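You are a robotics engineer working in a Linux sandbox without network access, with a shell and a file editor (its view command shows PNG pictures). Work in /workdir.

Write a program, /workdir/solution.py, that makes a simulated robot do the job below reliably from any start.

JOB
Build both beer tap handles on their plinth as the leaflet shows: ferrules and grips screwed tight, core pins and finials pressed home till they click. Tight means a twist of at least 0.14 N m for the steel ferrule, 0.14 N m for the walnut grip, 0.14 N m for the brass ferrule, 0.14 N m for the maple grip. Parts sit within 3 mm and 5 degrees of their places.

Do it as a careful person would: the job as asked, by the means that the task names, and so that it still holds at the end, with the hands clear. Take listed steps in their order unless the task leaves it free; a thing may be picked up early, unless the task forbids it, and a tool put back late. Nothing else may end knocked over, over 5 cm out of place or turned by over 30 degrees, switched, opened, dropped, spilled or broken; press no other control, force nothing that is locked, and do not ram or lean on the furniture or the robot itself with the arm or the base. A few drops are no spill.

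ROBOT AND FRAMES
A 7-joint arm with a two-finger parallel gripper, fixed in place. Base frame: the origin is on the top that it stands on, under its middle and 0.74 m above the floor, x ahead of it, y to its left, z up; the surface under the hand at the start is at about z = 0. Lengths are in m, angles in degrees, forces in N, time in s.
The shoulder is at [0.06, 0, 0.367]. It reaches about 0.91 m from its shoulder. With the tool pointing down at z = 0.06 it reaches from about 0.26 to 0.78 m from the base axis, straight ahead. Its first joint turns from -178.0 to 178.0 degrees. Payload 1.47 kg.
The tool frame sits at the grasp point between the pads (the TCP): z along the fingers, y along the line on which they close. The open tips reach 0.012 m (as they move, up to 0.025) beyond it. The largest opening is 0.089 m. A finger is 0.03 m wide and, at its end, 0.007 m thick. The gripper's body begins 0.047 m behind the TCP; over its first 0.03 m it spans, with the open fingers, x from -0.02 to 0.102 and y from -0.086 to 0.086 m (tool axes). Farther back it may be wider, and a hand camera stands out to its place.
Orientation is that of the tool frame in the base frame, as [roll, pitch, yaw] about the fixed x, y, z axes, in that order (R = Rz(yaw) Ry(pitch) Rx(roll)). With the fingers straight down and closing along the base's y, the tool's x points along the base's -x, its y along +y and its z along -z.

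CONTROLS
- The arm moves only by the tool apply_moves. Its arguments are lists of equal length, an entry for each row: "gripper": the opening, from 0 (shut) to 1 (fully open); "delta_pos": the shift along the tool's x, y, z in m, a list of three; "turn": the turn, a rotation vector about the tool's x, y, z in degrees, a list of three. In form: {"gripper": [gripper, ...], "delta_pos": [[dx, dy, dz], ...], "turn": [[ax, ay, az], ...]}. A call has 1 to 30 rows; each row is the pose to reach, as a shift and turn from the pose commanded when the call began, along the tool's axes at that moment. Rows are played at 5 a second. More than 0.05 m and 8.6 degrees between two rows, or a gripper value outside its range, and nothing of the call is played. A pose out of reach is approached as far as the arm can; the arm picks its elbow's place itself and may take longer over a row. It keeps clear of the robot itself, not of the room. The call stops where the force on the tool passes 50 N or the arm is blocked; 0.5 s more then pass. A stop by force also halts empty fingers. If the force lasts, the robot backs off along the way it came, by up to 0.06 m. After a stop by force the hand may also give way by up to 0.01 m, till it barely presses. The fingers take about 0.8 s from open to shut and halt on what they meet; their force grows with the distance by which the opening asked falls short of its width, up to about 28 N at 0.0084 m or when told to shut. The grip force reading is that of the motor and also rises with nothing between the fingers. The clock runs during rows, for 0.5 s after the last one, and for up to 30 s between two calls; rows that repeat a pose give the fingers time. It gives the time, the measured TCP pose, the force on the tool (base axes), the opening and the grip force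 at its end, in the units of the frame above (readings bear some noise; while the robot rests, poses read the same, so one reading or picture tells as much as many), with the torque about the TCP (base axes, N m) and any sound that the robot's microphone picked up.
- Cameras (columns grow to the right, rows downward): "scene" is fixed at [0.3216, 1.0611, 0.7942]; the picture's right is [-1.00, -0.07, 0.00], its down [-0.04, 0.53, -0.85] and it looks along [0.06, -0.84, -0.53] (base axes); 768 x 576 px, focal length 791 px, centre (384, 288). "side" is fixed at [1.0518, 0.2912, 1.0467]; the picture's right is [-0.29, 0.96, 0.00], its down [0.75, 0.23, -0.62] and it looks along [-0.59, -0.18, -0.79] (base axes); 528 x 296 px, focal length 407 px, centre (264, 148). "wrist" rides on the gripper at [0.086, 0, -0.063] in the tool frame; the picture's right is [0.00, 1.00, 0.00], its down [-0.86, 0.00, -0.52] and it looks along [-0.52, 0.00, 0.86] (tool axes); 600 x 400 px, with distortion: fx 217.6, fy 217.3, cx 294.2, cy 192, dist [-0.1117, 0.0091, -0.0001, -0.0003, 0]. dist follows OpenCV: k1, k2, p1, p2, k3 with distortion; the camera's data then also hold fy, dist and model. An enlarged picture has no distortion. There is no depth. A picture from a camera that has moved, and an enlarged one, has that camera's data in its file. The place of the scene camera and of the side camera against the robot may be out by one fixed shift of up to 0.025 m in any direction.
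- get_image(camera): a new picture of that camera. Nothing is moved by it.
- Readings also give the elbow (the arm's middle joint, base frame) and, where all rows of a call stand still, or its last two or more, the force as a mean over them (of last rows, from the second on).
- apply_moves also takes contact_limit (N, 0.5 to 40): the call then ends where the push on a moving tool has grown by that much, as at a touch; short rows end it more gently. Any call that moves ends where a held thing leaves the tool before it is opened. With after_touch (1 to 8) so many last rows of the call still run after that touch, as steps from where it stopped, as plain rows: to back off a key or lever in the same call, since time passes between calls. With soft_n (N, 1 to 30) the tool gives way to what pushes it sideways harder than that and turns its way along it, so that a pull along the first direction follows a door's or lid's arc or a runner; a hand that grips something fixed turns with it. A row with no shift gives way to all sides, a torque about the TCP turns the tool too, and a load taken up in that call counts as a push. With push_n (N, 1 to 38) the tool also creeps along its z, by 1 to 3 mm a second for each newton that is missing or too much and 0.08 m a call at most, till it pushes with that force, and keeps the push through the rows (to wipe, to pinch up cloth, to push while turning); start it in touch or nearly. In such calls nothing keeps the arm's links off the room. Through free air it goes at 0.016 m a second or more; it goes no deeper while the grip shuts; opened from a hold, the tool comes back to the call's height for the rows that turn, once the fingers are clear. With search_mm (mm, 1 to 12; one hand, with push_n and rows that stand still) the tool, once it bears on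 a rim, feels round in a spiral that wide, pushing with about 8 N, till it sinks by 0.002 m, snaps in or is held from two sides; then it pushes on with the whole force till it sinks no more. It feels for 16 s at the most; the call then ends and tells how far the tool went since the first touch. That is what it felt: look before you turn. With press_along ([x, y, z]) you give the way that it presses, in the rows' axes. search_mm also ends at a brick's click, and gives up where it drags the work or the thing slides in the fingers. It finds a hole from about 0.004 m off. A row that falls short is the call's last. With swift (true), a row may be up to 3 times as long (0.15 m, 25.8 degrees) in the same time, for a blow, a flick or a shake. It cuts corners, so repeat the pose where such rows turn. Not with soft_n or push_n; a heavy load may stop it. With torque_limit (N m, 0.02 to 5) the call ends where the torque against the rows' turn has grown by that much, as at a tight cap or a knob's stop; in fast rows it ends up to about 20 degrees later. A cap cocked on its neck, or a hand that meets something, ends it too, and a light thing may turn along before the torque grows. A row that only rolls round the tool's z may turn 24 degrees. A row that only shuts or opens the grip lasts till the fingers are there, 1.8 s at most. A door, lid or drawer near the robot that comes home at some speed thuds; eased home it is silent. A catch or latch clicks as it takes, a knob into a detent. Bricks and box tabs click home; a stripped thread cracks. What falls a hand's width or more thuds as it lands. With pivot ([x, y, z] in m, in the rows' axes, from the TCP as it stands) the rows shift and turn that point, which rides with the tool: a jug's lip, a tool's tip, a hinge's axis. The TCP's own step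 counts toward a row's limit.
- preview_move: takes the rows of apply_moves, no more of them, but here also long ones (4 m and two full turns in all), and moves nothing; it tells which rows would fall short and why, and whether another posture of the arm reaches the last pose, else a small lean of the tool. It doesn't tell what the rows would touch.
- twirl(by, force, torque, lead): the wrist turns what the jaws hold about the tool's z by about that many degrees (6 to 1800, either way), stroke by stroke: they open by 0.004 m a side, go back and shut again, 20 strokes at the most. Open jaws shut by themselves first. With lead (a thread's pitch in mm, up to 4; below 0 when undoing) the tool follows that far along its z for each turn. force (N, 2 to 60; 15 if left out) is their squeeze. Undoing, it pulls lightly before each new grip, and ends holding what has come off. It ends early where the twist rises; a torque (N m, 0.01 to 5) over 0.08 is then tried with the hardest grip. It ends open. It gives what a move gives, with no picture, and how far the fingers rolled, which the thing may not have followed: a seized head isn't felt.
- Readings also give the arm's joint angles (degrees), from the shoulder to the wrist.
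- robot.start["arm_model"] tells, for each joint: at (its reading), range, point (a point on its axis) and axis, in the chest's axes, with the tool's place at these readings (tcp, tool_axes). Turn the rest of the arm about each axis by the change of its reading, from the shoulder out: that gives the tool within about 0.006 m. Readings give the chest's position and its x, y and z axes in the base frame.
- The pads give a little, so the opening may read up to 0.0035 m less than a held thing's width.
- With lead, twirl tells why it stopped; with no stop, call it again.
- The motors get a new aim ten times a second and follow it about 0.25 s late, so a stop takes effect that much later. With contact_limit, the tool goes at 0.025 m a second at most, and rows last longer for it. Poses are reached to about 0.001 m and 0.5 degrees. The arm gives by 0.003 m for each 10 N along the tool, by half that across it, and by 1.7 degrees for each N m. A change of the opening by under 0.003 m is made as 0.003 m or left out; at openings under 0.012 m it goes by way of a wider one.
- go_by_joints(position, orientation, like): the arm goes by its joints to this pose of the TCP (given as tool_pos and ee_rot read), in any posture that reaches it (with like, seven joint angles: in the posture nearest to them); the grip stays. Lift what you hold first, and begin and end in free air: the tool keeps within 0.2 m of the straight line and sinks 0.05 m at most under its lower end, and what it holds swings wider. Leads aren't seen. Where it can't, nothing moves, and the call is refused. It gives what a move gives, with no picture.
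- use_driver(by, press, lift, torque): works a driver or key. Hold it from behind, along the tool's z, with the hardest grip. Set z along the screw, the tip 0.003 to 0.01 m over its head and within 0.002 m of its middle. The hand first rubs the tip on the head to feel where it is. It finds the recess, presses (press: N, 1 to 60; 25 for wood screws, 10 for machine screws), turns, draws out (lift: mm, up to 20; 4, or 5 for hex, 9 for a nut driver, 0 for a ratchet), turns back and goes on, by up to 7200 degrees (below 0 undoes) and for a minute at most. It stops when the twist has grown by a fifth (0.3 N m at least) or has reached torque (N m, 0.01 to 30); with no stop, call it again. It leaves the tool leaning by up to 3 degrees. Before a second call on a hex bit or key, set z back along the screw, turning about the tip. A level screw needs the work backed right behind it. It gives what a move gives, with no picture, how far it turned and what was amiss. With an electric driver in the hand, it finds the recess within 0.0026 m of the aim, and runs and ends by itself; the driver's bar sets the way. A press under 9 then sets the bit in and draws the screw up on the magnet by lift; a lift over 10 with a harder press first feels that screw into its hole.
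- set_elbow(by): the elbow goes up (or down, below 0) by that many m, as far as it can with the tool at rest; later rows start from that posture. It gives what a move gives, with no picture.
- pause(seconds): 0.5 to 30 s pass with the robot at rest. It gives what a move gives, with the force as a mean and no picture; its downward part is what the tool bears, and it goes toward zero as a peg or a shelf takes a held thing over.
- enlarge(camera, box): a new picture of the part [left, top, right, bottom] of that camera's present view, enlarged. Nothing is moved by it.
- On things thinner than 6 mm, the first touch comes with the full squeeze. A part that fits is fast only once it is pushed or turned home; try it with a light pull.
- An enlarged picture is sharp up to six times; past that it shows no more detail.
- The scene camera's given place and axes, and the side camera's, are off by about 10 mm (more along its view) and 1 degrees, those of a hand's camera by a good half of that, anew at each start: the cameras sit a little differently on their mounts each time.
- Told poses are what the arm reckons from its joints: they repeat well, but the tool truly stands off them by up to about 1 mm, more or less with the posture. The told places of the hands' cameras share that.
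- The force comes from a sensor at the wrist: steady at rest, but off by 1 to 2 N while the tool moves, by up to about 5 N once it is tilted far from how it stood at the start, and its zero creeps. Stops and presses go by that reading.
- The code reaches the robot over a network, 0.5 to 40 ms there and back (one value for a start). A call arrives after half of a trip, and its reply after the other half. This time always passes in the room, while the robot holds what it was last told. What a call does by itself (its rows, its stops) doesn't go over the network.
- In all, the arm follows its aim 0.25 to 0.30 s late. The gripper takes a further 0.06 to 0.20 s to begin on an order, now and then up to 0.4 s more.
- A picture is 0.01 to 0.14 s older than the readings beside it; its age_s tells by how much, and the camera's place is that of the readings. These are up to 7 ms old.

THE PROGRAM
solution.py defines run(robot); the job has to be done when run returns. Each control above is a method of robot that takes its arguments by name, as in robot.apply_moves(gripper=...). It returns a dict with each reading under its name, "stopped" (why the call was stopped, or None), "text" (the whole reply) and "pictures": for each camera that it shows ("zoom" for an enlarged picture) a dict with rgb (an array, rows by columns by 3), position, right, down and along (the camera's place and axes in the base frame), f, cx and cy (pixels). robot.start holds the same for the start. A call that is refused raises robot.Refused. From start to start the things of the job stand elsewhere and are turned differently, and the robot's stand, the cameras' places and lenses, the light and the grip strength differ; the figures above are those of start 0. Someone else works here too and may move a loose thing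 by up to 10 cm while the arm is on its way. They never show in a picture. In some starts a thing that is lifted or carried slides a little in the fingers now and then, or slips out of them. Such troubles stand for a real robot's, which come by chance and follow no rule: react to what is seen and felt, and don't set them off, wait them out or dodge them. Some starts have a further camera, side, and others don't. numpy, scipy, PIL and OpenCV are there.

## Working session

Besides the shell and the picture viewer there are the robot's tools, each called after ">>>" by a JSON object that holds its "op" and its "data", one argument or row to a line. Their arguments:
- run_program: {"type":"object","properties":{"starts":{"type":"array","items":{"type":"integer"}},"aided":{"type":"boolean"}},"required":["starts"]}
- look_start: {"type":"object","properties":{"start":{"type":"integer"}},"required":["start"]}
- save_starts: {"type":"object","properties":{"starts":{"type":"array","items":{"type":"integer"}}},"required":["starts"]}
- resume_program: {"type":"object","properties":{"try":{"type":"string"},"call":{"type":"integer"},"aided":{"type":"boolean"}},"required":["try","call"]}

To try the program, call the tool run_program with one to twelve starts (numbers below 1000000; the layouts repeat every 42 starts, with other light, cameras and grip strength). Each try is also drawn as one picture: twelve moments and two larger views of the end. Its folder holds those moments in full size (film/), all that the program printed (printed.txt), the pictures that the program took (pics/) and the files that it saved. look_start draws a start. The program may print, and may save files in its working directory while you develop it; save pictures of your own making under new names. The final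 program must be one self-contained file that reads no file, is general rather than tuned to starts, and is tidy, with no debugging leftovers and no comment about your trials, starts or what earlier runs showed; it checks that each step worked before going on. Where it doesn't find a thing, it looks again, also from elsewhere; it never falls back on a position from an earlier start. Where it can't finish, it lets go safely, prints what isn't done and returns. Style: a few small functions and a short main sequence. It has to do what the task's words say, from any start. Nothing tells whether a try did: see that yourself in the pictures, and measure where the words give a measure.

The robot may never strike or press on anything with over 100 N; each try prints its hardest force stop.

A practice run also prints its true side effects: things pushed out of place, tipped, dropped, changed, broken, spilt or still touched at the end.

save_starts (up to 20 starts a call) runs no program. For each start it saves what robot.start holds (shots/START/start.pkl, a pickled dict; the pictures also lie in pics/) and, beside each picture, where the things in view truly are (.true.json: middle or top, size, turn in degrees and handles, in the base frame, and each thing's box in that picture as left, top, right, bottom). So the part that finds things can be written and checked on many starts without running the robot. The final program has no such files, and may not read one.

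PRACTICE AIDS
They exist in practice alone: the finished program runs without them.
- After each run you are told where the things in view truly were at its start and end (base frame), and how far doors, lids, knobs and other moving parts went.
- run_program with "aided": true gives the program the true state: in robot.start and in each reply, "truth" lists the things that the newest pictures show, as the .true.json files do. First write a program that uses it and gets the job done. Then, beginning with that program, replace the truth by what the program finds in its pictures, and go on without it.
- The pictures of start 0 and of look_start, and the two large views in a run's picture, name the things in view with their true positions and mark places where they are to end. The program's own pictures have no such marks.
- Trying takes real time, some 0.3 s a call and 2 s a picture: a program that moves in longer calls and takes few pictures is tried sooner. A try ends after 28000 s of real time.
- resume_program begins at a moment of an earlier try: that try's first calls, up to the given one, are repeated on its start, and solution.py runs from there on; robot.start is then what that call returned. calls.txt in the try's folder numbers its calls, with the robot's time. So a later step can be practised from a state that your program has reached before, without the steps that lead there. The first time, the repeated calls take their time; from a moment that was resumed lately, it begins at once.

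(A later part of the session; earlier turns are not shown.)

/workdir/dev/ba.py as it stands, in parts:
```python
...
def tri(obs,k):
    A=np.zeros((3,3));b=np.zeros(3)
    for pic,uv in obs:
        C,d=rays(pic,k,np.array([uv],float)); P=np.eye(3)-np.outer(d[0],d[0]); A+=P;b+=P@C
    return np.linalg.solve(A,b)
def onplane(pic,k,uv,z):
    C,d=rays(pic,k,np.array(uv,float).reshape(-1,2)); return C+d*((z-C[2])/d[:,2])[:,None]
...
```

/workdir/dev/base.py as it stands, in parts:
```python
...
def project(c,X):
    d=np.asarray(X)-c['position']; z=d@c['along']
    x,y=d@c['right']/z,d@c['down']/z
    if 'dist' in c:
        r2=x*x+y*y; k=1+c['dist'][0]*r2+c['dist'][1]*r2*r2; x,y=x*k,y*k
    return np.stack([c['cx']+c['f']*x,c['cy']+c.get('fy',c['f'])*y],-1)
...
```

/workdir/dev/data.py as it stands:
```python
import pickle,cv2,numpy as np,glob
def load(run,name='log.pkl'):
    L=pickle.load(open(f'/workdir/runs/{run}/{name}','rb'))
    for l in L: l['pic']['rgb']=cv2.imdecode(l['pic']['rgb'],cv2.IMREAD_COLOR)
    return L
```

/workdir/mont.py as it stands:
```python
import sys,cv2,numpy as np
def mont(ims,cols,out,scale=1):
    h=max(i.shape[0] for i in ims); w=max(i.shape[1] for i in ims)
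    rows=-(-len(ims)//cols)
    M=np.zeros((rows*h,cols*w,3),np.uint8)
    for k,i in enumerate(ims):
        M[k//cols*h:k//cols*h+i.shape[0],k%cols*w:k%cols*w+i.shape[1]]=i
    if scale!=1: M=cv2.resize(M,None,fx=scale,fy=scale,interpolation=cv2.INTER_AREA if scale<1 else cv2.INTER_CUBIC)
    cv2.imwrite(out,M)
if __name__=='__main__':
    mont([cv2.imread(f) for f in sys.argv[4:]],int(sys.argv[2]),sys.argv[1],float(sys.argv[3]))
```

View /workdir/v/a.png

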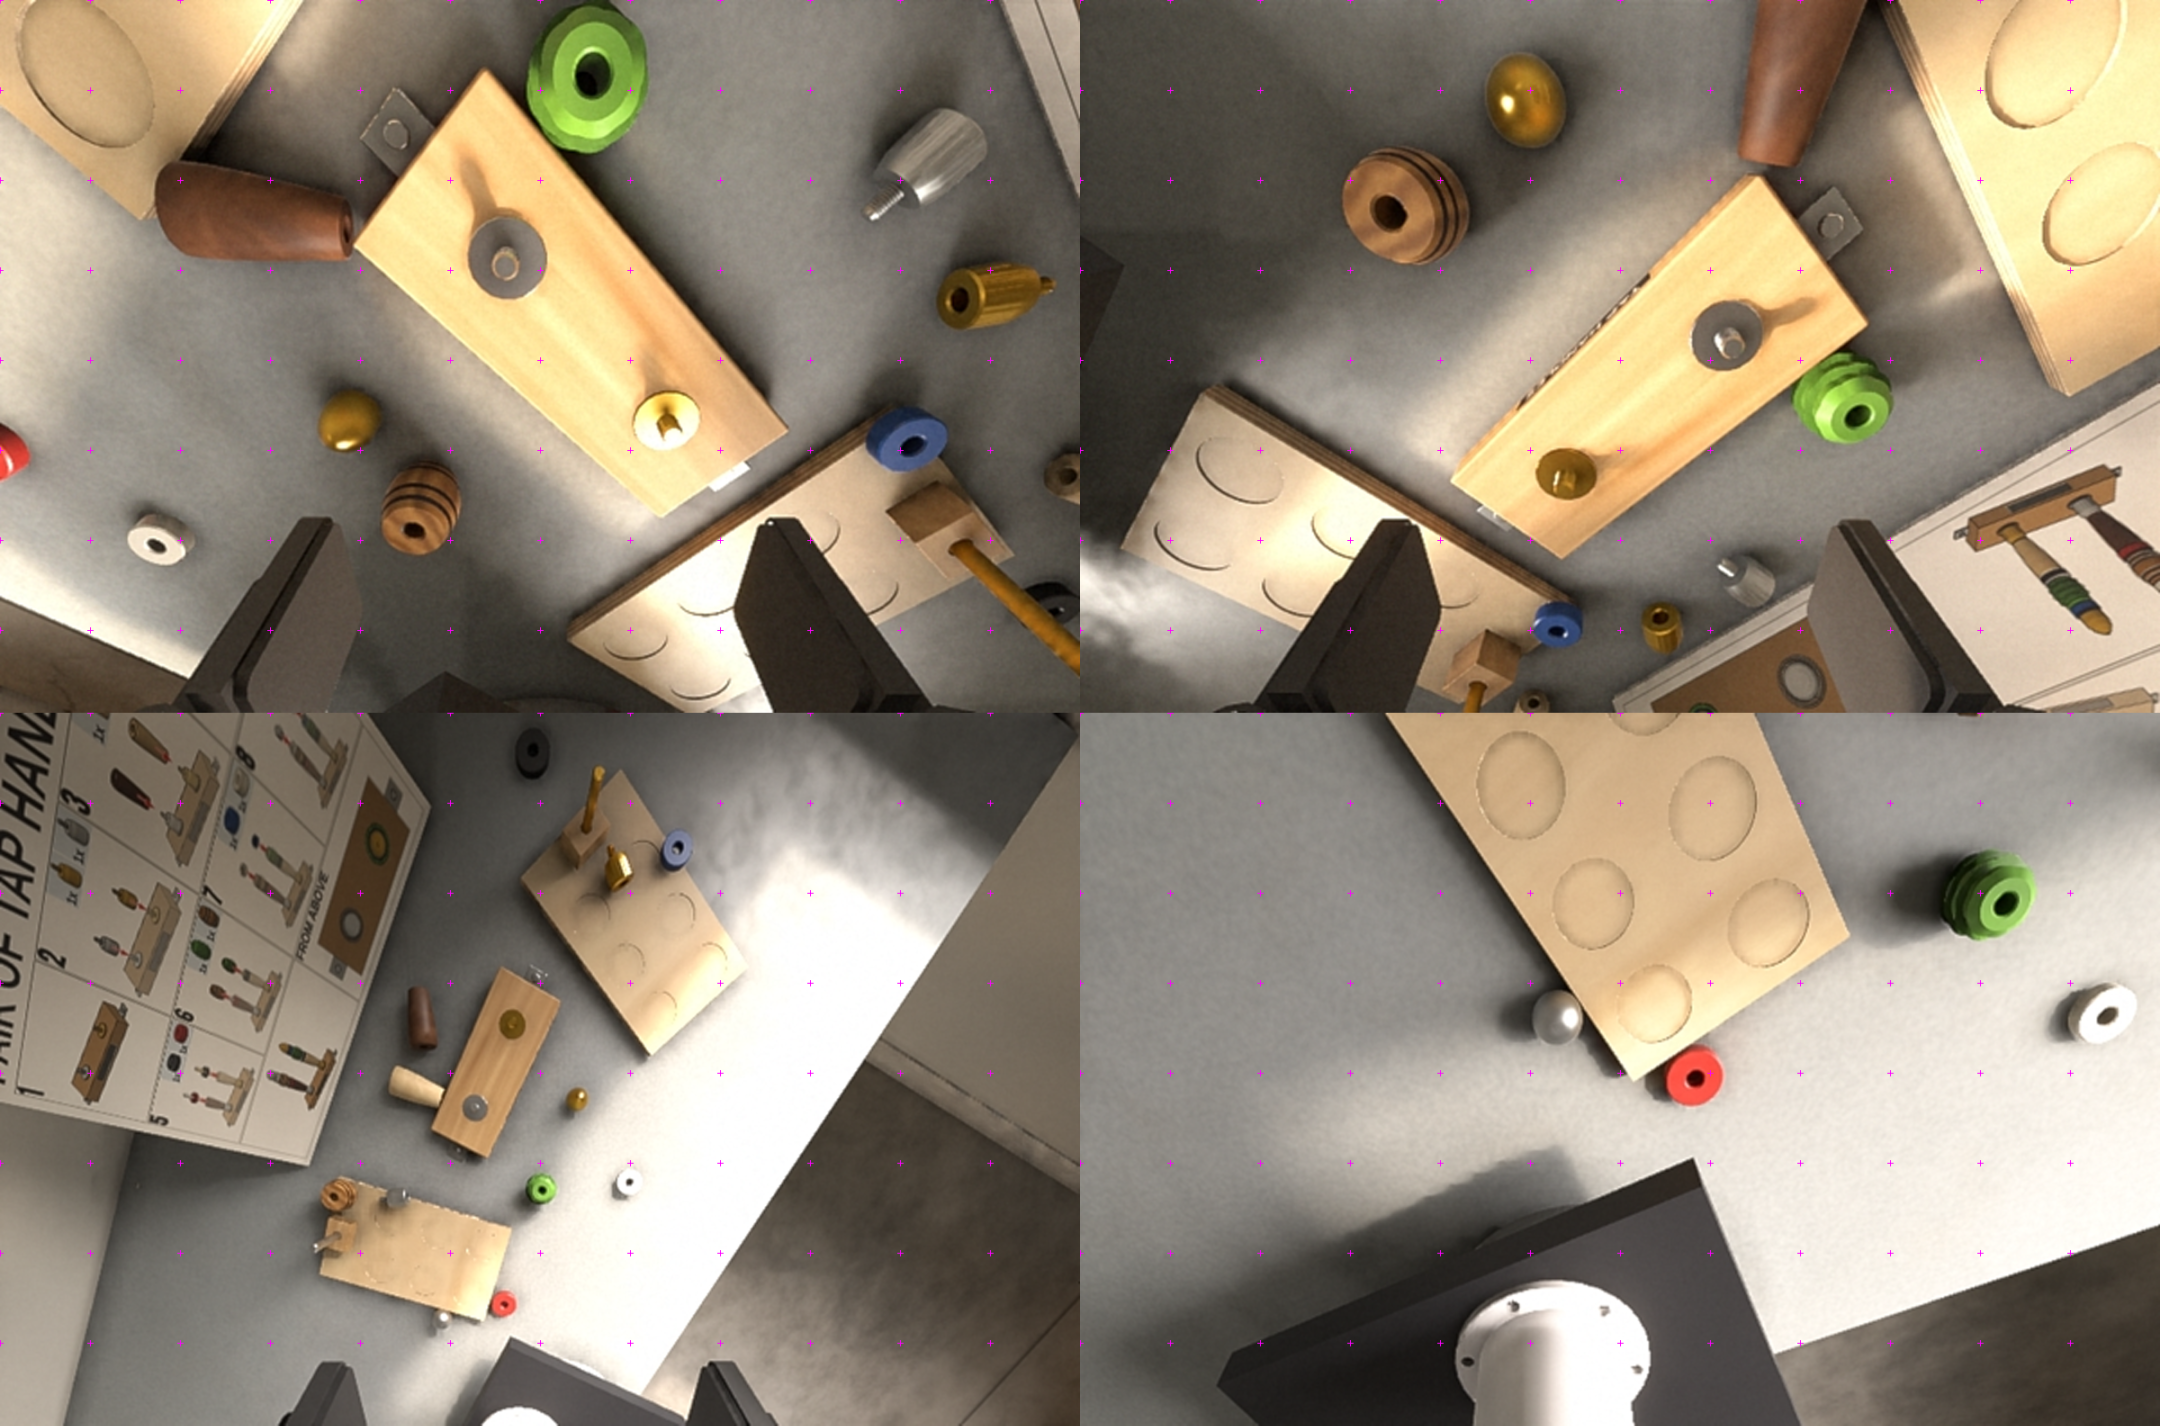

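```bash
cd /workdir; python3 - <<'E'
import sys; sys.path[:0]=['.','dev']
from ba import *; from mont import mont
np.set_printoptions(precision=4,suppress=True)
L=load('005_start2'); k=np.zeros(6)
a=np.array([(355,243),(486,70),(788,431),(662,516),(507,257),(667,420),(505,266),(671,431)])/1.8
b=(np.array([(1760,176),(1867,322),(1563,558),(1453,484),(1726,335),(1565,473),(1729,345),(1563,485)])-[1080,0])/1.8
P=np.array([tri([(L[12]['pic'],x),(L[13]['pic'],y)],k) for x,y in zip(a,b)]);print(P)
print([np.linalg.norm(P[i]-P[j]).round(4) for i,j in((0,1),(1,2),(2,3),(3,0),(4,5))])
L=load('006_start17'); k=np.array([.008,-.002,0,-.003,.0016,0])
f=lambda x,o:(np.array(x)-o)/1.8
print(onplane(L[13]['pic'],k,f([(1701,1186),(1217,1385),(1800,1420)],[1080,713]),.1))
print(onplane(L[13]['pic'],k,f([(1694,1159),(1231,1353)],[1080,713]),.08))
Q=onplane(L[13]['pic'],k,f([(1633,1082),(1849,935),(1521,785),(1712,808),(1593,903),(1768,923),(1654,1003),(1477,785),(1565,785)],[1080,713]),.014)
y=np.radians(-80);Rr=np.array([[np.cos(y),np.sin(y)],[-np.sin(y),np.cos(y)]]); print((Q[:,:2]-[.303,-.16])@Rr.T)
print(onplane(L[4]['pic'],k,f([(308,1165),(431,804)],[0,713]),.0))
import pickle
for s in(0,2,6,28,12):
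    d=pickle.load(open(f'shots/{s}/start.pkl','rb'));c=d['pictures']['scene'];im=c['rgb'][...,::-1].copy()
    for z in(.08,.1):
        cv2.polylines(im,[project(c,np.array([[.15,.15,z],[.15,-.15,z],[-.15,-.15,z],[-.15,.15,z]])).astype(np.int32)],True,(0,0,255))
    cv2.polylines(im,[project(c,np.array([[-.1,.1,.1],[-.1,.1,.9]])).astype(np.int32)],True,(0,255,0))
    cv2.polylines(im,[project(c,np.array([[.06,0,.1],[.06,0,.367]])).astype(np.int32)],True,(0,255,0))
    cv2.imwrite(f'v/t{s}.png',im)
E
python3 mont.py v/a.png 3 1 v/t0.png v/t2.png v/t6.png v/t28.png v/t12.png
```

```text
[[0.268  0.383  0.0078]
 [0.3499 0.3828 0.0079]
 [0.3489 0.1777 0.0128]
 [0.2694 0.1759 0.0111]
 [0.3091 0.3341 0.0089]
 [0.309  0.2233 0.0088]
 [0.3084 0.3333 0.0218]
 [0.3087 0.2239 0.0203]]
[np.float64(0.0819), np.float64(0.2052), np.float64(0.0795), np.float64(0.2071), np.float64(0.1108)]
[[ 0.1357 -0.1258  0.1   ]
 [ 0.1347  0.2121  0.1   ]
 [-0.07   -0.1275  0.1   ]]
[[ 0.1413 -0.1269  0.08  ]
 [ 0.1418  0.2023  0.08  ]]
[[-0.0742 -0.1223]
 [ 0.0632 -0.1217]
 [-0.0391  0.0352]
 [ 0.031  -0.0275]
 [-0.0395 -0.0275]
 [ 0.0306 -0.0906]
 [-0.0399 -0.09  ]
 [-0.0562  0.0478]
 [-0.0219  0.0227]]
[[ 0.4718 -0.2022  0.    ]
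 [ 0.4787 -0.6206  0.    ]]
```

View /workdir/v/a.png

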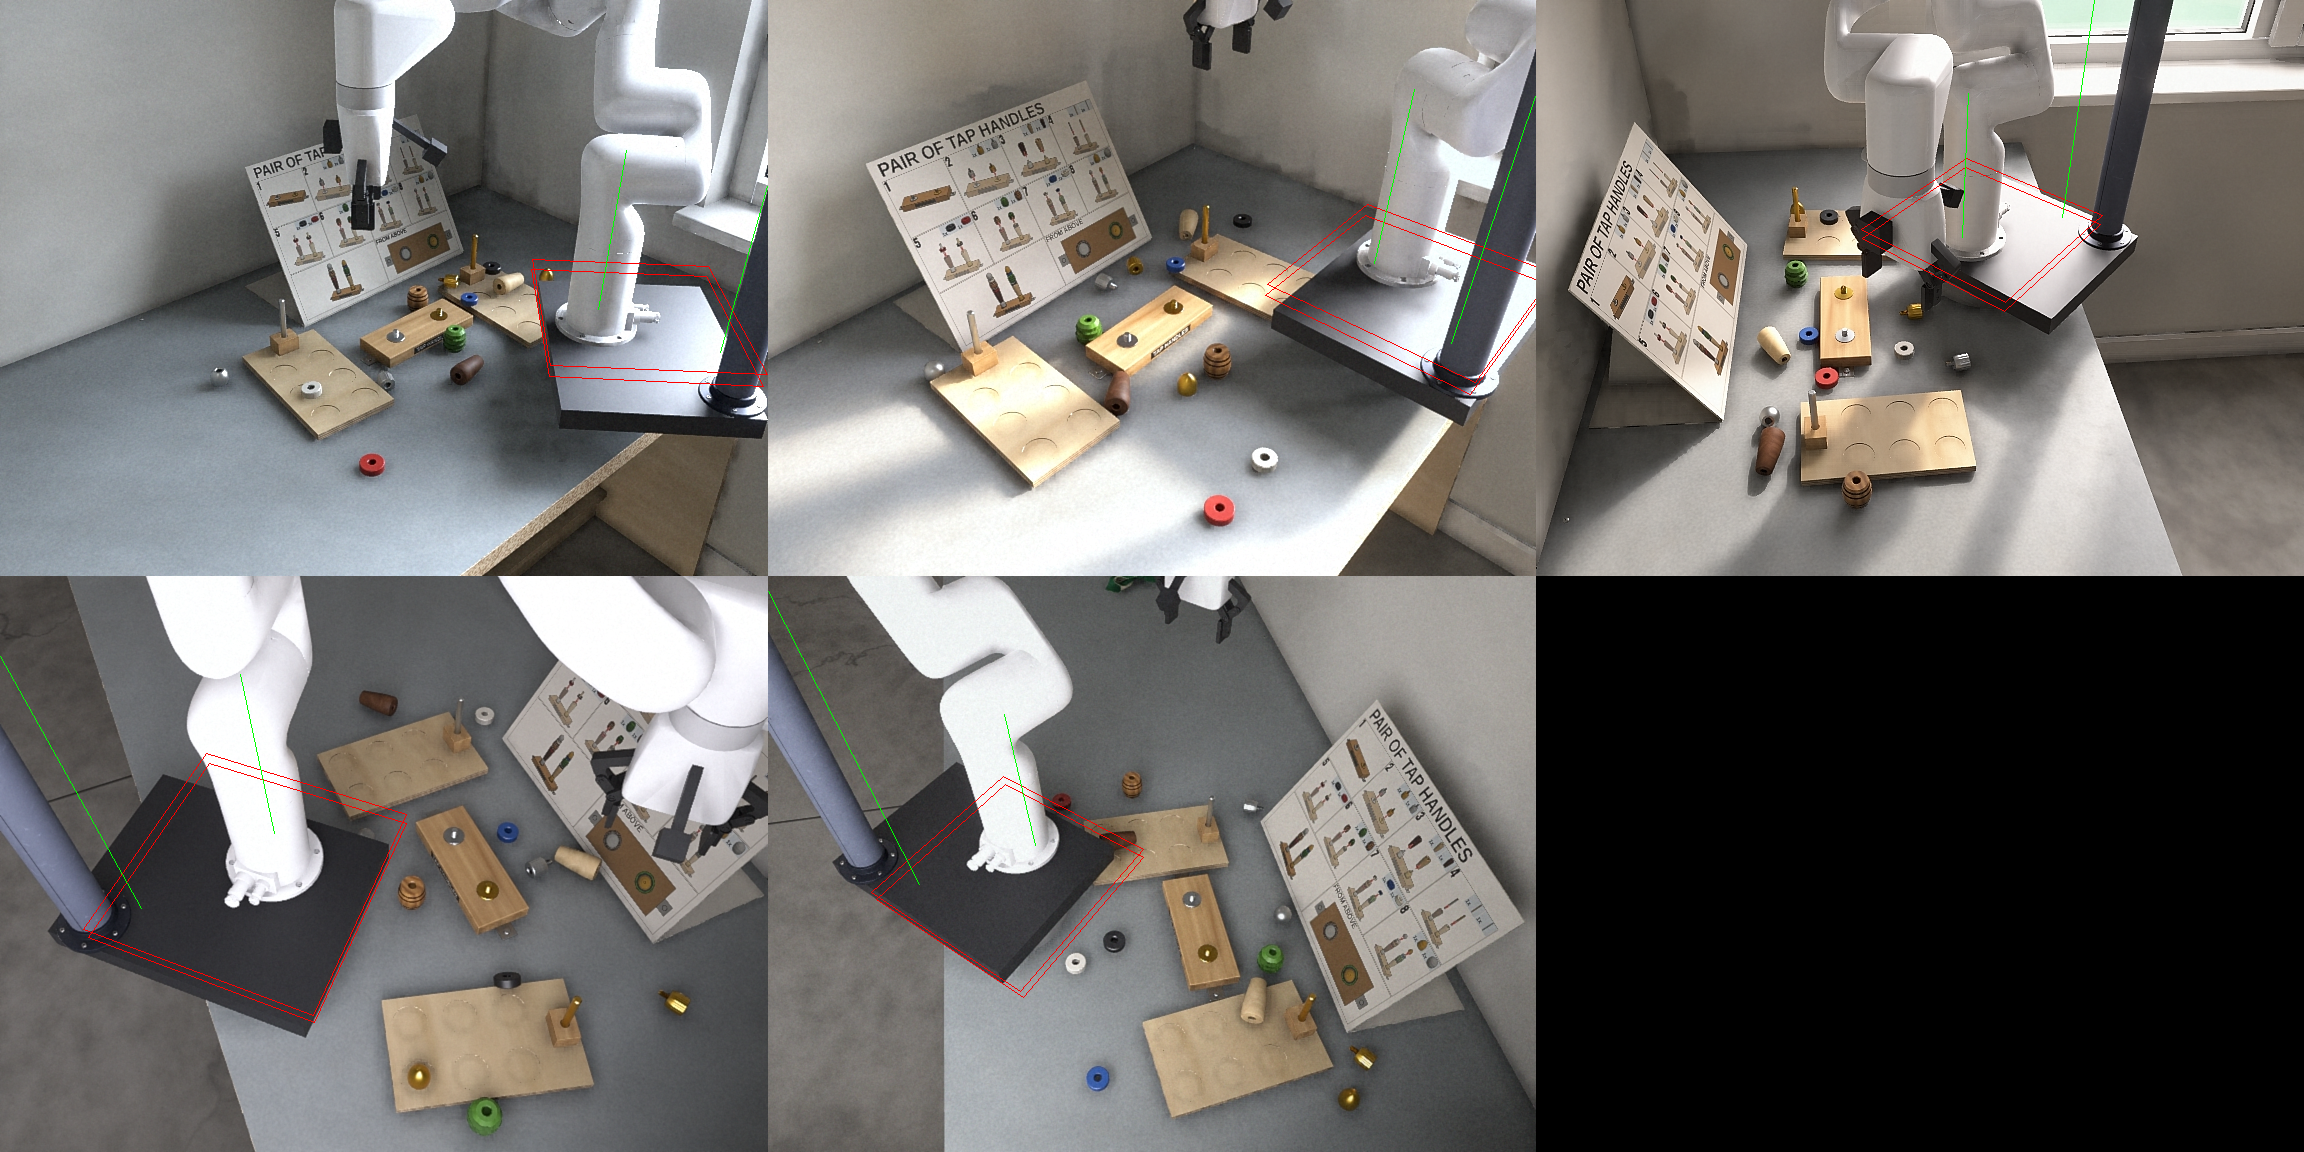

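```bash
cd /workdir; mkdir -p src; cat > src/a_head.py <<'E'
"""Builds the two beer tap handles on their plinth, in the order of the leaflet.

Things are found by fitting the outlines of their known shapes to pictures of the hand camera. A part that lies is
stood up on a free spot first, so that every part is fitted with the fingers pointing down its axis.
"""
import itertools

import cv2
import numpy as np
from numpy.linalg import norm
from scipy import ndimage
from scipy.spatial.transform import Rotation

MM = 0.001
X, Y, Z = np.eye(3)


# ---------------------------------------------------------------- geometry

def unit(v):
    return v / np.maximum(norm(v, axis=-1, keepdims=True), 1e-12)


def turn(axis, degrees):
    return Rotation.from_rotvec(np.multiply.outer(np.radians(degrees), axis)).as_matrix()


def heading(v):
    return np.degrees(np.arctan2(v[1], v[0]))


def level(degrees):
    return turn(Z, degrees) @ X


def angle(a, b):
    return np.degrees(np.arccos(np.clip(np.sum(unit(a) * unit(b), axis=-1), -1, 1)))


def frame_along(axis):
    """A rotation whose z is the given axis."""
    side = unit(np.cross(Y if abs(axis[1]) < 0.9 else X, axis))
    return np.column_stack([side, np.cross(axis, side), axis])


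def grid(*ranges):
    return np.stack(np.meshgrid(*ranges, indexing="ij"), -1).reshape(-1, len(ranges))


def span(reach, step):
    return np.arange(-round(reach / step), round(reach / step) + 1) * step

E
cat > src/b_shape.py <<'E'

class Shape:
    """Boxes (low corner, high corner) and turned profiles (origin, [(radius, height), ...]), given in mm."""

    def __init__(self, boxes=(), lathes=(), step=1.5):
        self.boxes = [np.array(box) * MM for box in boxes]
        self.lathes = [(np.array(origin) * MM, np.array(profile) * MM) for origin, profile in lathes]
        self.step = step * MM
        edges = [edge for box in self.boxes for edge in self.box_edges(*box)]
        edges += [ring for lathe in self.lathes for ring in self.rings(*lathe)]
        self.point, self.tangent, self.face_a, self.face_b = np.concatenate(edges, axis=1)
        self.sharp = angle(self.face_a, self.face_b) > 28
        self.walls = np.array([wall for lathe in self.lathes for wall in self.wall_samples(*lathe)]).reshape(-1, 6)

    def box_edges(self, low, high):
        for along, side_a, side_b in itertools.product(range(3), (0, 1), (0, 1)):
            a, b = (along + 1) % 3, (along + 2) % 3
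            places = np.arange(low[along] + self.step / 2, high[along], self.step)
            edge = np.zeros((4, len(places), 3))
            edge[0, :, along], edge[0, :, a], edge[0, :, b] = places, (low, high)[side_a][a], (low, high)[side_b][b]
            edge[1, :, along], edge[2, :, a], edge[3, :, b] = 1, 2 * side_a - 1, 2 * side_b - 1
            yield edge

    def rings(self, origin, profile):
        faces = unit(np.diff(profile, axis=0))[:, ::-1] * [1, -1]
        for (radius, height), below, above in zip(profile[1:-1], faces, faces[1:]):
            out = level(np.linspace(0, 360, max(12, int(2 * np.pi * radius / self.step)), endpoint=False))
            yield np.array([origin + radius * out + height * Z, np.cross(Z, out),
                            below[0] * out + below[1] * Z, above[0] * out + above[1] * Z])

    def wall_samples(self, origin, profile):
        for start, end in zip(profile, profile[1:]):
            outward, upward = unit(end - start)[::-1] * [1, -1]
            count = max(1, round(norm(end - start) / self.step))
            for share in (np.arange(count) + 0.5) / count if outward > 0.1 else ():
                radius, height = start + share * (end - start)
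                yield *(origin + height * Z), radius, outward, upward

    def inside(self, points):
        """Which points lie in the solid; holes count as filled."""
        found = np.zeros(points.shape[:-1], bool)
        for low, high in self.boxes:
            found |= np.all((points > low) & (points < high), axis=-1)
        for origin, profile in self.lathes:
            rim = profile[profile[:, 1].argmin():len(profile) - profile[::-1, 1].argmax()]
            local = points - origin
            found |= np.hypot(local[..., 0], local[..., 1]) < np.interp(local[..., 2], *rim.T[::-1], left=0, right=0)
        return found

    def outline(self, eye):
        """Points, tangents and (on the silhouette only) outward normals of the edges seen from eye."""
        sight = eye - self.point
        sees_a, sees_b = np.sum(sight * self.face_a, 1) > 0, np.sum(sight * self.face_b, 1) > 0
        rim = sees_a != sees_b
        keep = rim | (sees_a & self.sharp)
        parts = [(self.point[keep], self.tangent[keep], ((self.face_a + self.face_b) * rim[:, None])[keep])]
        centre, (radius, outward, upward) = self.walls[:, :3], self.walls[:, 3:].T
        sight = eye - centre
        cosine = (radius * outward - upward * sight[:, 2]) / (outward * norm(sight[:, :2], axis=1) + 1e-9)
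        ok = abs(cosine) < 1
        for side in (-1, 1):
            bearing = np.arctan2(sight[ok, 1], sight[ok, 0]) + side * np.arccos(cosine[ok])
            out = np.column_stack([np.cos(bearing), np.sin(bearing), 0 * bearing])
            parts.append((centre[ok] + radius[ok, None] * out, outward[ok, None] * Z - upward[ok, None] * out,
                          outward[ok, None] * out + upward[ok, None] * Z))
        point, tangent, normal = (np.concatenate(column) for column in zip(*parts))
        ray = point + unit(eye - point) * (np.array([1.5, 4, 8, 13, 20, 30]) * MM)[:, None, None] + normal * 0.3 * MM
        seen = ~self.inside(ray).any(0)
        return point[seen], tangent[seen], normal[seen]

    def surface(self):
        """Points all over the solid, for keeping clear of it."""
        clouds = [grid(*(np.linspace(a, b, int((b - a) / (4 * MM)) + 2) for a, b in zip(low, high)))
                  for low, high in self.boxes]
        clouds = [c[((c == c.min(0)) | (c == c.max(0))).any(1)] for c in clouds]
        ring = level(np.arange(0, 360, 18))
        clouds += [wall[:3] + wall[3] * ring for wall in self.walls[::2]] + [self.point[::2]]
        return np.concatenate(clouds)


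def turned(*profile):
    """A turned part; the profile runs from the middle of the foot round to the middle of the top."""
    heights = [height for _, height in profile]
    shape = Shape(lathes=[((0, 0, -max(heights) / 2), profile)])
    shape.length, shape.radius = max(heights) * MM, max(radius for radius, _ in profile) * MM
    return shape

E
cat > src/c_models.py <<'E'

def collar(radius):
    return turned((5.3, 3), (5.3, 0), (radius - 0.5, 0), (radius, 12e-9), (radius, 12), (5.3, 12), (5.3, 9))
E
cat > src/d_view.py <<'E'

# ---------------------------------------------------------------- pictures

class View:
    """An enlarged (distortion-free) picture of the hand camera, with its edge and colour maps."""

    def __init__(self, picture, mount):
        axes = np.column_stack([picture["right"], picture["down"], picture["along"]])
        self.told = Rotation.from_matrix(axes).as_matrix(), np.array(picture["position"])
        self.mount, self.f = mount, picture["f"]
        self.middle = np.array([picture["cx"], picture["cy"]]) - 0.5
        self.rgb = picture["rgb"]
        red, green, blue = np.log(self.rgb.astype(np.float32) + 12).transpose(2, 0, 1)
        self.tones = np.dstack([(red + 2 * green + blue) / 4, red - green, blue - green])
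        self.size = np.array(self.rgb.shape[1::-1])
        self.edge_maps = {}

    @property
    def axes(self):
        return self.told[0] @ Rotation.from_rotvec(self.mount[:3]).as_matrix()

    @property
    def eye(self):
        return self.told[1] + self.told[0] @ self.mount[3:]

    def project(self, points):
        local = (points - self.eye) @ self.axes
        return self.middle + self.f * local[..., :2] / np.maximum(local[..., 2:], 0.01)

    def pixel_size(self, point):
        return max((point - self.eye) @ self.axes[:, 2], 0.01) / self.f

    def shows(self, pixels, margin=2):
        return np.all((pixels > margin) & (pixels < self.size - 1 - margin), axis=-1)

    def read(self, image, pixels):
        flat = pixels.reshape(-1, 2).astype(np.float32)
        flat = np.pad(flat, ((0, -len(flat) % 64), (0, 0))).reshape(-1, 64, 2)
        values = cv2.remap(image, flat, None, cv2.INTER_LINEAR, borderMode=cv2.BORDER_REPLICATE)
        return values.reshape(-1, *image.shape[2:])[:pixels.size // 2].reshape(pixels.shape[:-1] + image.shape[2:])
E
cat > dev/over.py <<'E'
import sys; sys.path[:0]=['/workdir','/workdir/dev']
import glob
exec(''.join(open(f).read() for f in sorted(glob.glob('/workdir/src/[a-d]_*.py'))))
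E
python3 -c "
exec(open('dev/over.py').read())
import time
s=collar(18); t=time.time()
for i in range(100): o=s.outline(np.array([.1,0,.3]))
print(time.time()-t,len(o[0]),len(s.point),len(s.surface()))"
```

```text
0.015228986740112305 146 267 214
```

```bash
cd /workdir; cat > src/d_view.py <<'E'

# ---------------------------------------------------------------- pictures

class View:
    """An enlarged (distortion-free) picture of the hand camera; mount is the camera's error, shared by all views."""

    def __init__(self, picture, mount):
        axes = np.column_stack([picture["right"], picture["down"], picture["along"]])
        self.told_axes, self.told_eye = Rotation.from_matrix(axes).as_matrix(), np.array(picture["position"])
        self.mount, self.f = mount, picture["f"]
        self.middle = np.array([picture["cx"], picture["cy"]]) - 0.5
        self.size = np.array(picture["rgb"].shape[1::-1])
        red, green, blue = np.log(picture["rgb"].astype(np.float32) + 12).transpose(2, 0, 1)
        self.tones = cv2.GaussianBlur(np.dstack([(red + 2 * green + blue) / 4, red - green, blue - green]), (0, 0), 0.9)
        dx, dy = (cv2.Sobel(self.tones, cv2.CV_32F, *order) / 8 for order in ((1, 0), (0, 1)))
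        power = np.sum(dx * dx + dy * dy, axis=2)
        self.faint = max(0.012, 2.5 * float(np.sqrt(np.median(power))))
        doubled = np.dstack([np.sum(dx * dx - dy * dy, axis=2), 2 * np.sum(dx * dy, axis=2)])
        across = np.arctan2(doubled[..., 1], doubled[..., 0]) / 2
        step = np.dstack([np.cos(across), np.sin(across)])
        pixels = np.dstack(np.meshgrid(*map(np.arange, self.size)))
        crest = (power >= self.read(power, pixels + step)) & (power > self.read(power, pixels - step))
        self.crests = doubled * (crest / (power + self.faint ** 2))[..., None].astype(np.float32)
        self.blurred = {}

    @property
    def axes(self):
        return self.told_axes @ Rotation.from_rotvec(self.mount[:3]).as_matrix()

    @property
    def eye(self):
        return self.told_eye + self.told_axes @ self.mount[3:]

    def project(self, points):
        local = (points - self.eye) @ self.axes
        return self.middle + self.f * local[..., :2] / np.maximum(local[..., 2:], 0.01)

    def pixel_size(self, point):
        return max((point - self.eye) @ self.axes[:, 2], 0.01) / self.f

    def shows(self, pixels, margin=2):
        return np.all((pixels > margin) & (pixels < self.size - 1 - margin), axis=-1)

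    @staticmethod
    def read(image, pixels):
        flat = pixels.reshape(-1, 2).astype(np.float32)
        flat = np.pad(flat, ((0, -len(flat) % 512), (0, 0))).reshape(-1, 512, 2)
        values = cv2.remap(image, flat, None, cv2.INTER_LINEAR)
        return values.reshape(-1, *image.shape[2:])[:pixels.size // 2].reshape(pixels.shape[:-1] + image.shape[2:])

    def edges(self, blur):
        """Edge directions as doubled angles, of length 1 on a clear edge and spread over blur pixels."""
        blur = max(1.0, round(2 * blur) / 2)
        if blur not in self.blurred:
            spread = cv2.GaussianBlur(self.crests, (0, 0), blur) * (2.5 * blur)
            self.blurred[blur] = spread / np.maximum(norm(spread, axis=2, keepdims=True), 1)
        return self.blurred[blur]

    def outline(self, shape, rotation, place):
        """The shape's outline: points, their unit normals in the picture, and which lie on the silhouette."""
        point, tangent, outward = (v @ rotation.T for v in shape.outline((self.eye - place) @ rotation))
        pixel, along, out = self.project(place + point + MM * np.array([0 * point, tangent, outward]))
        normal = unit(along - pixel)[:, ::-1] * [1, -1]
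        normal *= np.where(np.sum(normal * (out - pixel), axis=1) < 0, -1, 1)[:, None]
        return place + point, normal, outward.any(axis=1)

    def edge_match(self, pixels, normals, blur):
        doubled = np.column_stack([normals[:, 0] ** 2 - normals[:, 1] ** 2, 2 * normals[:, 0] * normals[:, 1]])
        return np.einsum("...nk,nk->...n", self.read(self.edges(blur), pixels), doubled.astype(np.float32))

    def edge_offsets(self, pixels, normals, reach):
        """How far along each normal the likeliest edge lies, in pixels, and how clear it is."""
        steps = span(reach + 2, 1)
        lanes = np.array([-1.5, 0, 1.5])[:, None, None, None] * (normals[:, ::-1] * [1, -1])[:, None]
        tones = self.read(self.tones, pixels[:, None] + steps[:, None] * normals[:, None] + lanes).mean(0)
        slope = norm(tones[:, 2:] - tones[:, :-2], axis=2) / 2
        before, here, after = slope[:, :-2], slope[:, 1:-1], slope[:, 2:]
        offset = steps[2:-2] + (before - after) / np.minimum(2 * (before - 2 * here + after), -1e-9)
        clear = here / (here + 1.5 * self.faint) * ((here >= before) & (here > after) & (here > 0.4 * self.faint))
        best = np.arange(len(pixels)), np.argmax(clear * np.exp(-(steps[2:-2] / reach) ** 2), axis=1)
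        return offset[best] * (clear[best] > 0), clear[best]


# ---------------------------------------------------------------- fitting shapes to pictures

class Thing:
    """A shape at a pose; freedom holds, as rows, the turns and shifts that a fit may give it."""

    def __init__(self, name, shape, place, rotation, freedom=np.eye(6)):
        self.name, self.shape, self.place, self.rotation, self.freedom = name, shape, place, rotation, freedom
        self.score = 0.0

    @property
    def axis(self):
        return self.rotation[:, 2]

    def at(self, local):
        return self.place + local @ self.rotation.T


ON_BENCH = np.eye(6)[[2, 3, 4]]


def edge_equations(thing, view, slip, reach):
    """Linear equations that draw the outline onto the edges; columns: thing's twist, mount's twist, view's slip."""
    points, normals, _ = view.outline(thing.shape, thing.rotation, thing.place)
    pixels, size = view.project(points) + slip * view.f, view.pixel_size(thing.place)
    reach = max(reach / size, 1.5)
    seen = view.shows(pixels, reach + 3)
    if seen.sum() < 10:
        return np.zeros((0, 14)), np.zeros(0)
    points, normals = points[seen], normals[seen]
    offset, clear = view.edge_offsets(pixels[seen], normals, reach)
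    local = (points - view.eye) @ view.axes
    pull = np.column_stack([normals, -np.sum(normals * local[:, :2], axis=1) / local[:, 2]]) / local[:, 2:]
    world = pull @ view.axes.T
    rows = np.hstack([np.cross(points - thing.place, world), world, -np.cross(local, pull), -pull, normals]) * view.f
    weight = np.sqrt(clear / (1 + (3 * offset / reach) ** 2)) / max(reach, 2)
    return rows * weight[:, None], offset * weight


def fit(things, views, reaches, calibrate=False):
    """Move the things (and, if asked, the camera's mount) till their outlines lie on the pictures' edges."""
    starts = np.cumsum([6 + 2 * len(views)] + [len(thing.freedom) for thing in things])
    slips, mount = np.zeros((len(views), 2)), views[0].mount
    prior = np.r_[np.array([0.01] * 3 + [0.007] * 3) * (1 if calibrate else 1e-5), np.full(slips.size, 0.0015)] ** -2
    for reach in reaches:
        matrix = np.diag(np.r_[prior, np.concatenate([t.freedom ** 2 @ ([20] * 3 + [2e4] * 3) for t in things])])
        target = np.r_[-prior * np.r_[mount * calibrate, slips.ravel()], np.zeros(starts[-1] - starts[0])]
        for (i, thing), (k, view) in itertools.product(enumerate(things), enumerate(views)):
            rows, offsets = edge_equations(thing, view, slips[k], reach * MM)
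            rows = np.hstack([rows[:, :6] @ thing.freedom.T, rows[:, 6:]])
            columns = np.r_[starts[i]:starts[i + 1], 0:6, 6 + 2 * k, 7 + 2 * k]
            matrix[np.ix_(columns, columns)] += rows.T @ rows
            target[columns] += rows.T @ offsets
        step = np.linalg.solve(matrix, target)
        mount += step[:6] * calibrate
        slips += step[6:starts[0]].reshape(-1, 2)
        for i, thing in enumerate(things):
            twist = step[starts[i]:starts[i + 1]] @ thing.freedom
            thing.rotation = Rotation.from_rotvec(twist[:3]).as_matrix() @ thing.rotation
            thing.place = thing.place + twist[3:]
    for thing in things:
        thing.score = np.mean(np.concatenate([outline_match(thing, *pair) for pair in zip(views, slips)] + [[0]]))
    return slips


def outline_match(thing, view, slip):
    points, normals, _ = view.outline(thing.shape, thing.rotation, thing.place)
    pixels = view.project(points) + slip * view.f
    return view.edge_match(pixels, normals, 0.5 * MM / view.pixel_size(thing.place))[view.shows(pixels)]


def search(shape, views, rotations, places, blur, samples=60):
    """How well the outline matches the pictures' edges, for each rotation (rows) and place (columns)."""
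    centre = places.mean(0)
    total, count = np.zeros((2, len(rotations), len(places)))
    for view, (i, rotation) in itertools.product(views, enumerate(rotations)):
        points, normals, _ = view.outline(shape, rotation, centre)
        some = np.linspace(0, len(points) - 1, samples).astype(int)
        pixels = view.project(points[some] - centre + places[:, None])
        total[i] += view.edge_match(pixels, normals[some], blur / view.pixel_size(centre)).sum(1)
        count[i] += view.shows(pixels).sum(1)
    return total / (count + samples / 4)

E
cat > src/c_models.py <<'E'

def collar(radius):
    return turned((5.3, 3), (5.3, 0), (radius, 0), (radius, 12), (5.3, 12), (5.3, 9))
def plinth(L=200,W=80,H=24,D=110,rd=16,hd=1.5,rs=4.7,hs=13):
    stud=[(0,0),(rd,0),(rd,hd),(rs,hd),(rs,hs-1),(rs-1,hs),(0,hs)]
    return Shape([((-L/2,-W/2,0),(L/2,W/2,H))],[((s*D/2,0,H),stud) for s in(-1,1)],step=2.5)
def rack(bx=17,by=14,y0=98,rr=20.5,x=35,y1=-88,dy=62):
    return Shape([((-70,-120,0),(70,120,14)),((-bx,y0-by,14),(bx,y0+by,40))],[((s*x,y1+dy*j,14),[(rr+3,0),(rr,0),(rr,-1)][::-1][::-1]) for s in(-1,1) for j in range(3)][:0],step=3)
E
cat >> dev/over.py <<'E'
from data import load
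from mont import mont
np.set_printoptions(precision=4,suppress=True,linewidth=200)
def mkviews(L,mount,tags):
    V=[]
    for l in L:
        if l['cam']=='wrist' and 'dist' not in l['pic'] and l['tag'] in tags:
            v=View(l['pic'],mount); v.rgb=l['pic']['rgb']; v.l=l; V.append(v)
    return V
def draw(v,things,slip=np.zeros(2),s=2,crop=None,txt=''):
    im=cv2.resize(v.rgb[...,::-1],None,fx=s,fy=s,interpolation=cv2.INTER_CUBIC)
    for t in things:
        p,n,sil=v.outline(t.shape,t.rotation,t.place)
        for (x,y),q in zip((v.project(p)+slip*v.f+.5)*s-.5,sil):
            if abs(x)<1e4 and abs(y)<1e4: cv2.circle(im,(int(x*8),int(y*8)),8 if s>1.2 else 4,(0,255,0) if q else (255,0,255),-1,cv2.LINE_AA,3)
    if crop:
        c=(v.project(things[0].place)+.5)*s; h=crop/v.pixel_size(things[0].place)*s
        im=cv2.warpAffine(im,np.array([[200/h,0,200-c[0]*200/h],[0,200/h,200-c[1]*200/h]]),(400,400))
    cv2.putText(im,txt,(4,16),0,.55,(0,255,255),1,cv2.LINE_AA)
    return im
E
python3 - <<'E'
exec(open('dev/over.py').read())
L=load('005_start2'); m=np.zeros(6); V=mkviews(L,m,['plinth'])
t=Thing('p',plinth(),np.array([.309,.279,-.012]),turn(Z,-90),np.eye(6)[[2,3,4,5]])
fit([t],V,[5,4,3,2]); print(t.place,t.score)
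sl=fit([t],V,[4,3,3,2,2,1.5,1,1],True); print(t.place,t.score,m,sl)
mont([draw(v,[t],s_) for v,s_ in zip(V,sl)],2,'v/a.png',.9)
E
```

```text
[ 0.3081  0.2789 -0.0109] 0.4104419194821708
[ 0.3067  0.279  -0.0071] 0.5418790539796233 [-0.0002 -0.002  -0.001  -0.0008  0.0023  0.0011] [[ 0.0005 -0.0008]
 [-0.0009  0.0001]
 [ 0.0006  0.0009]]
```

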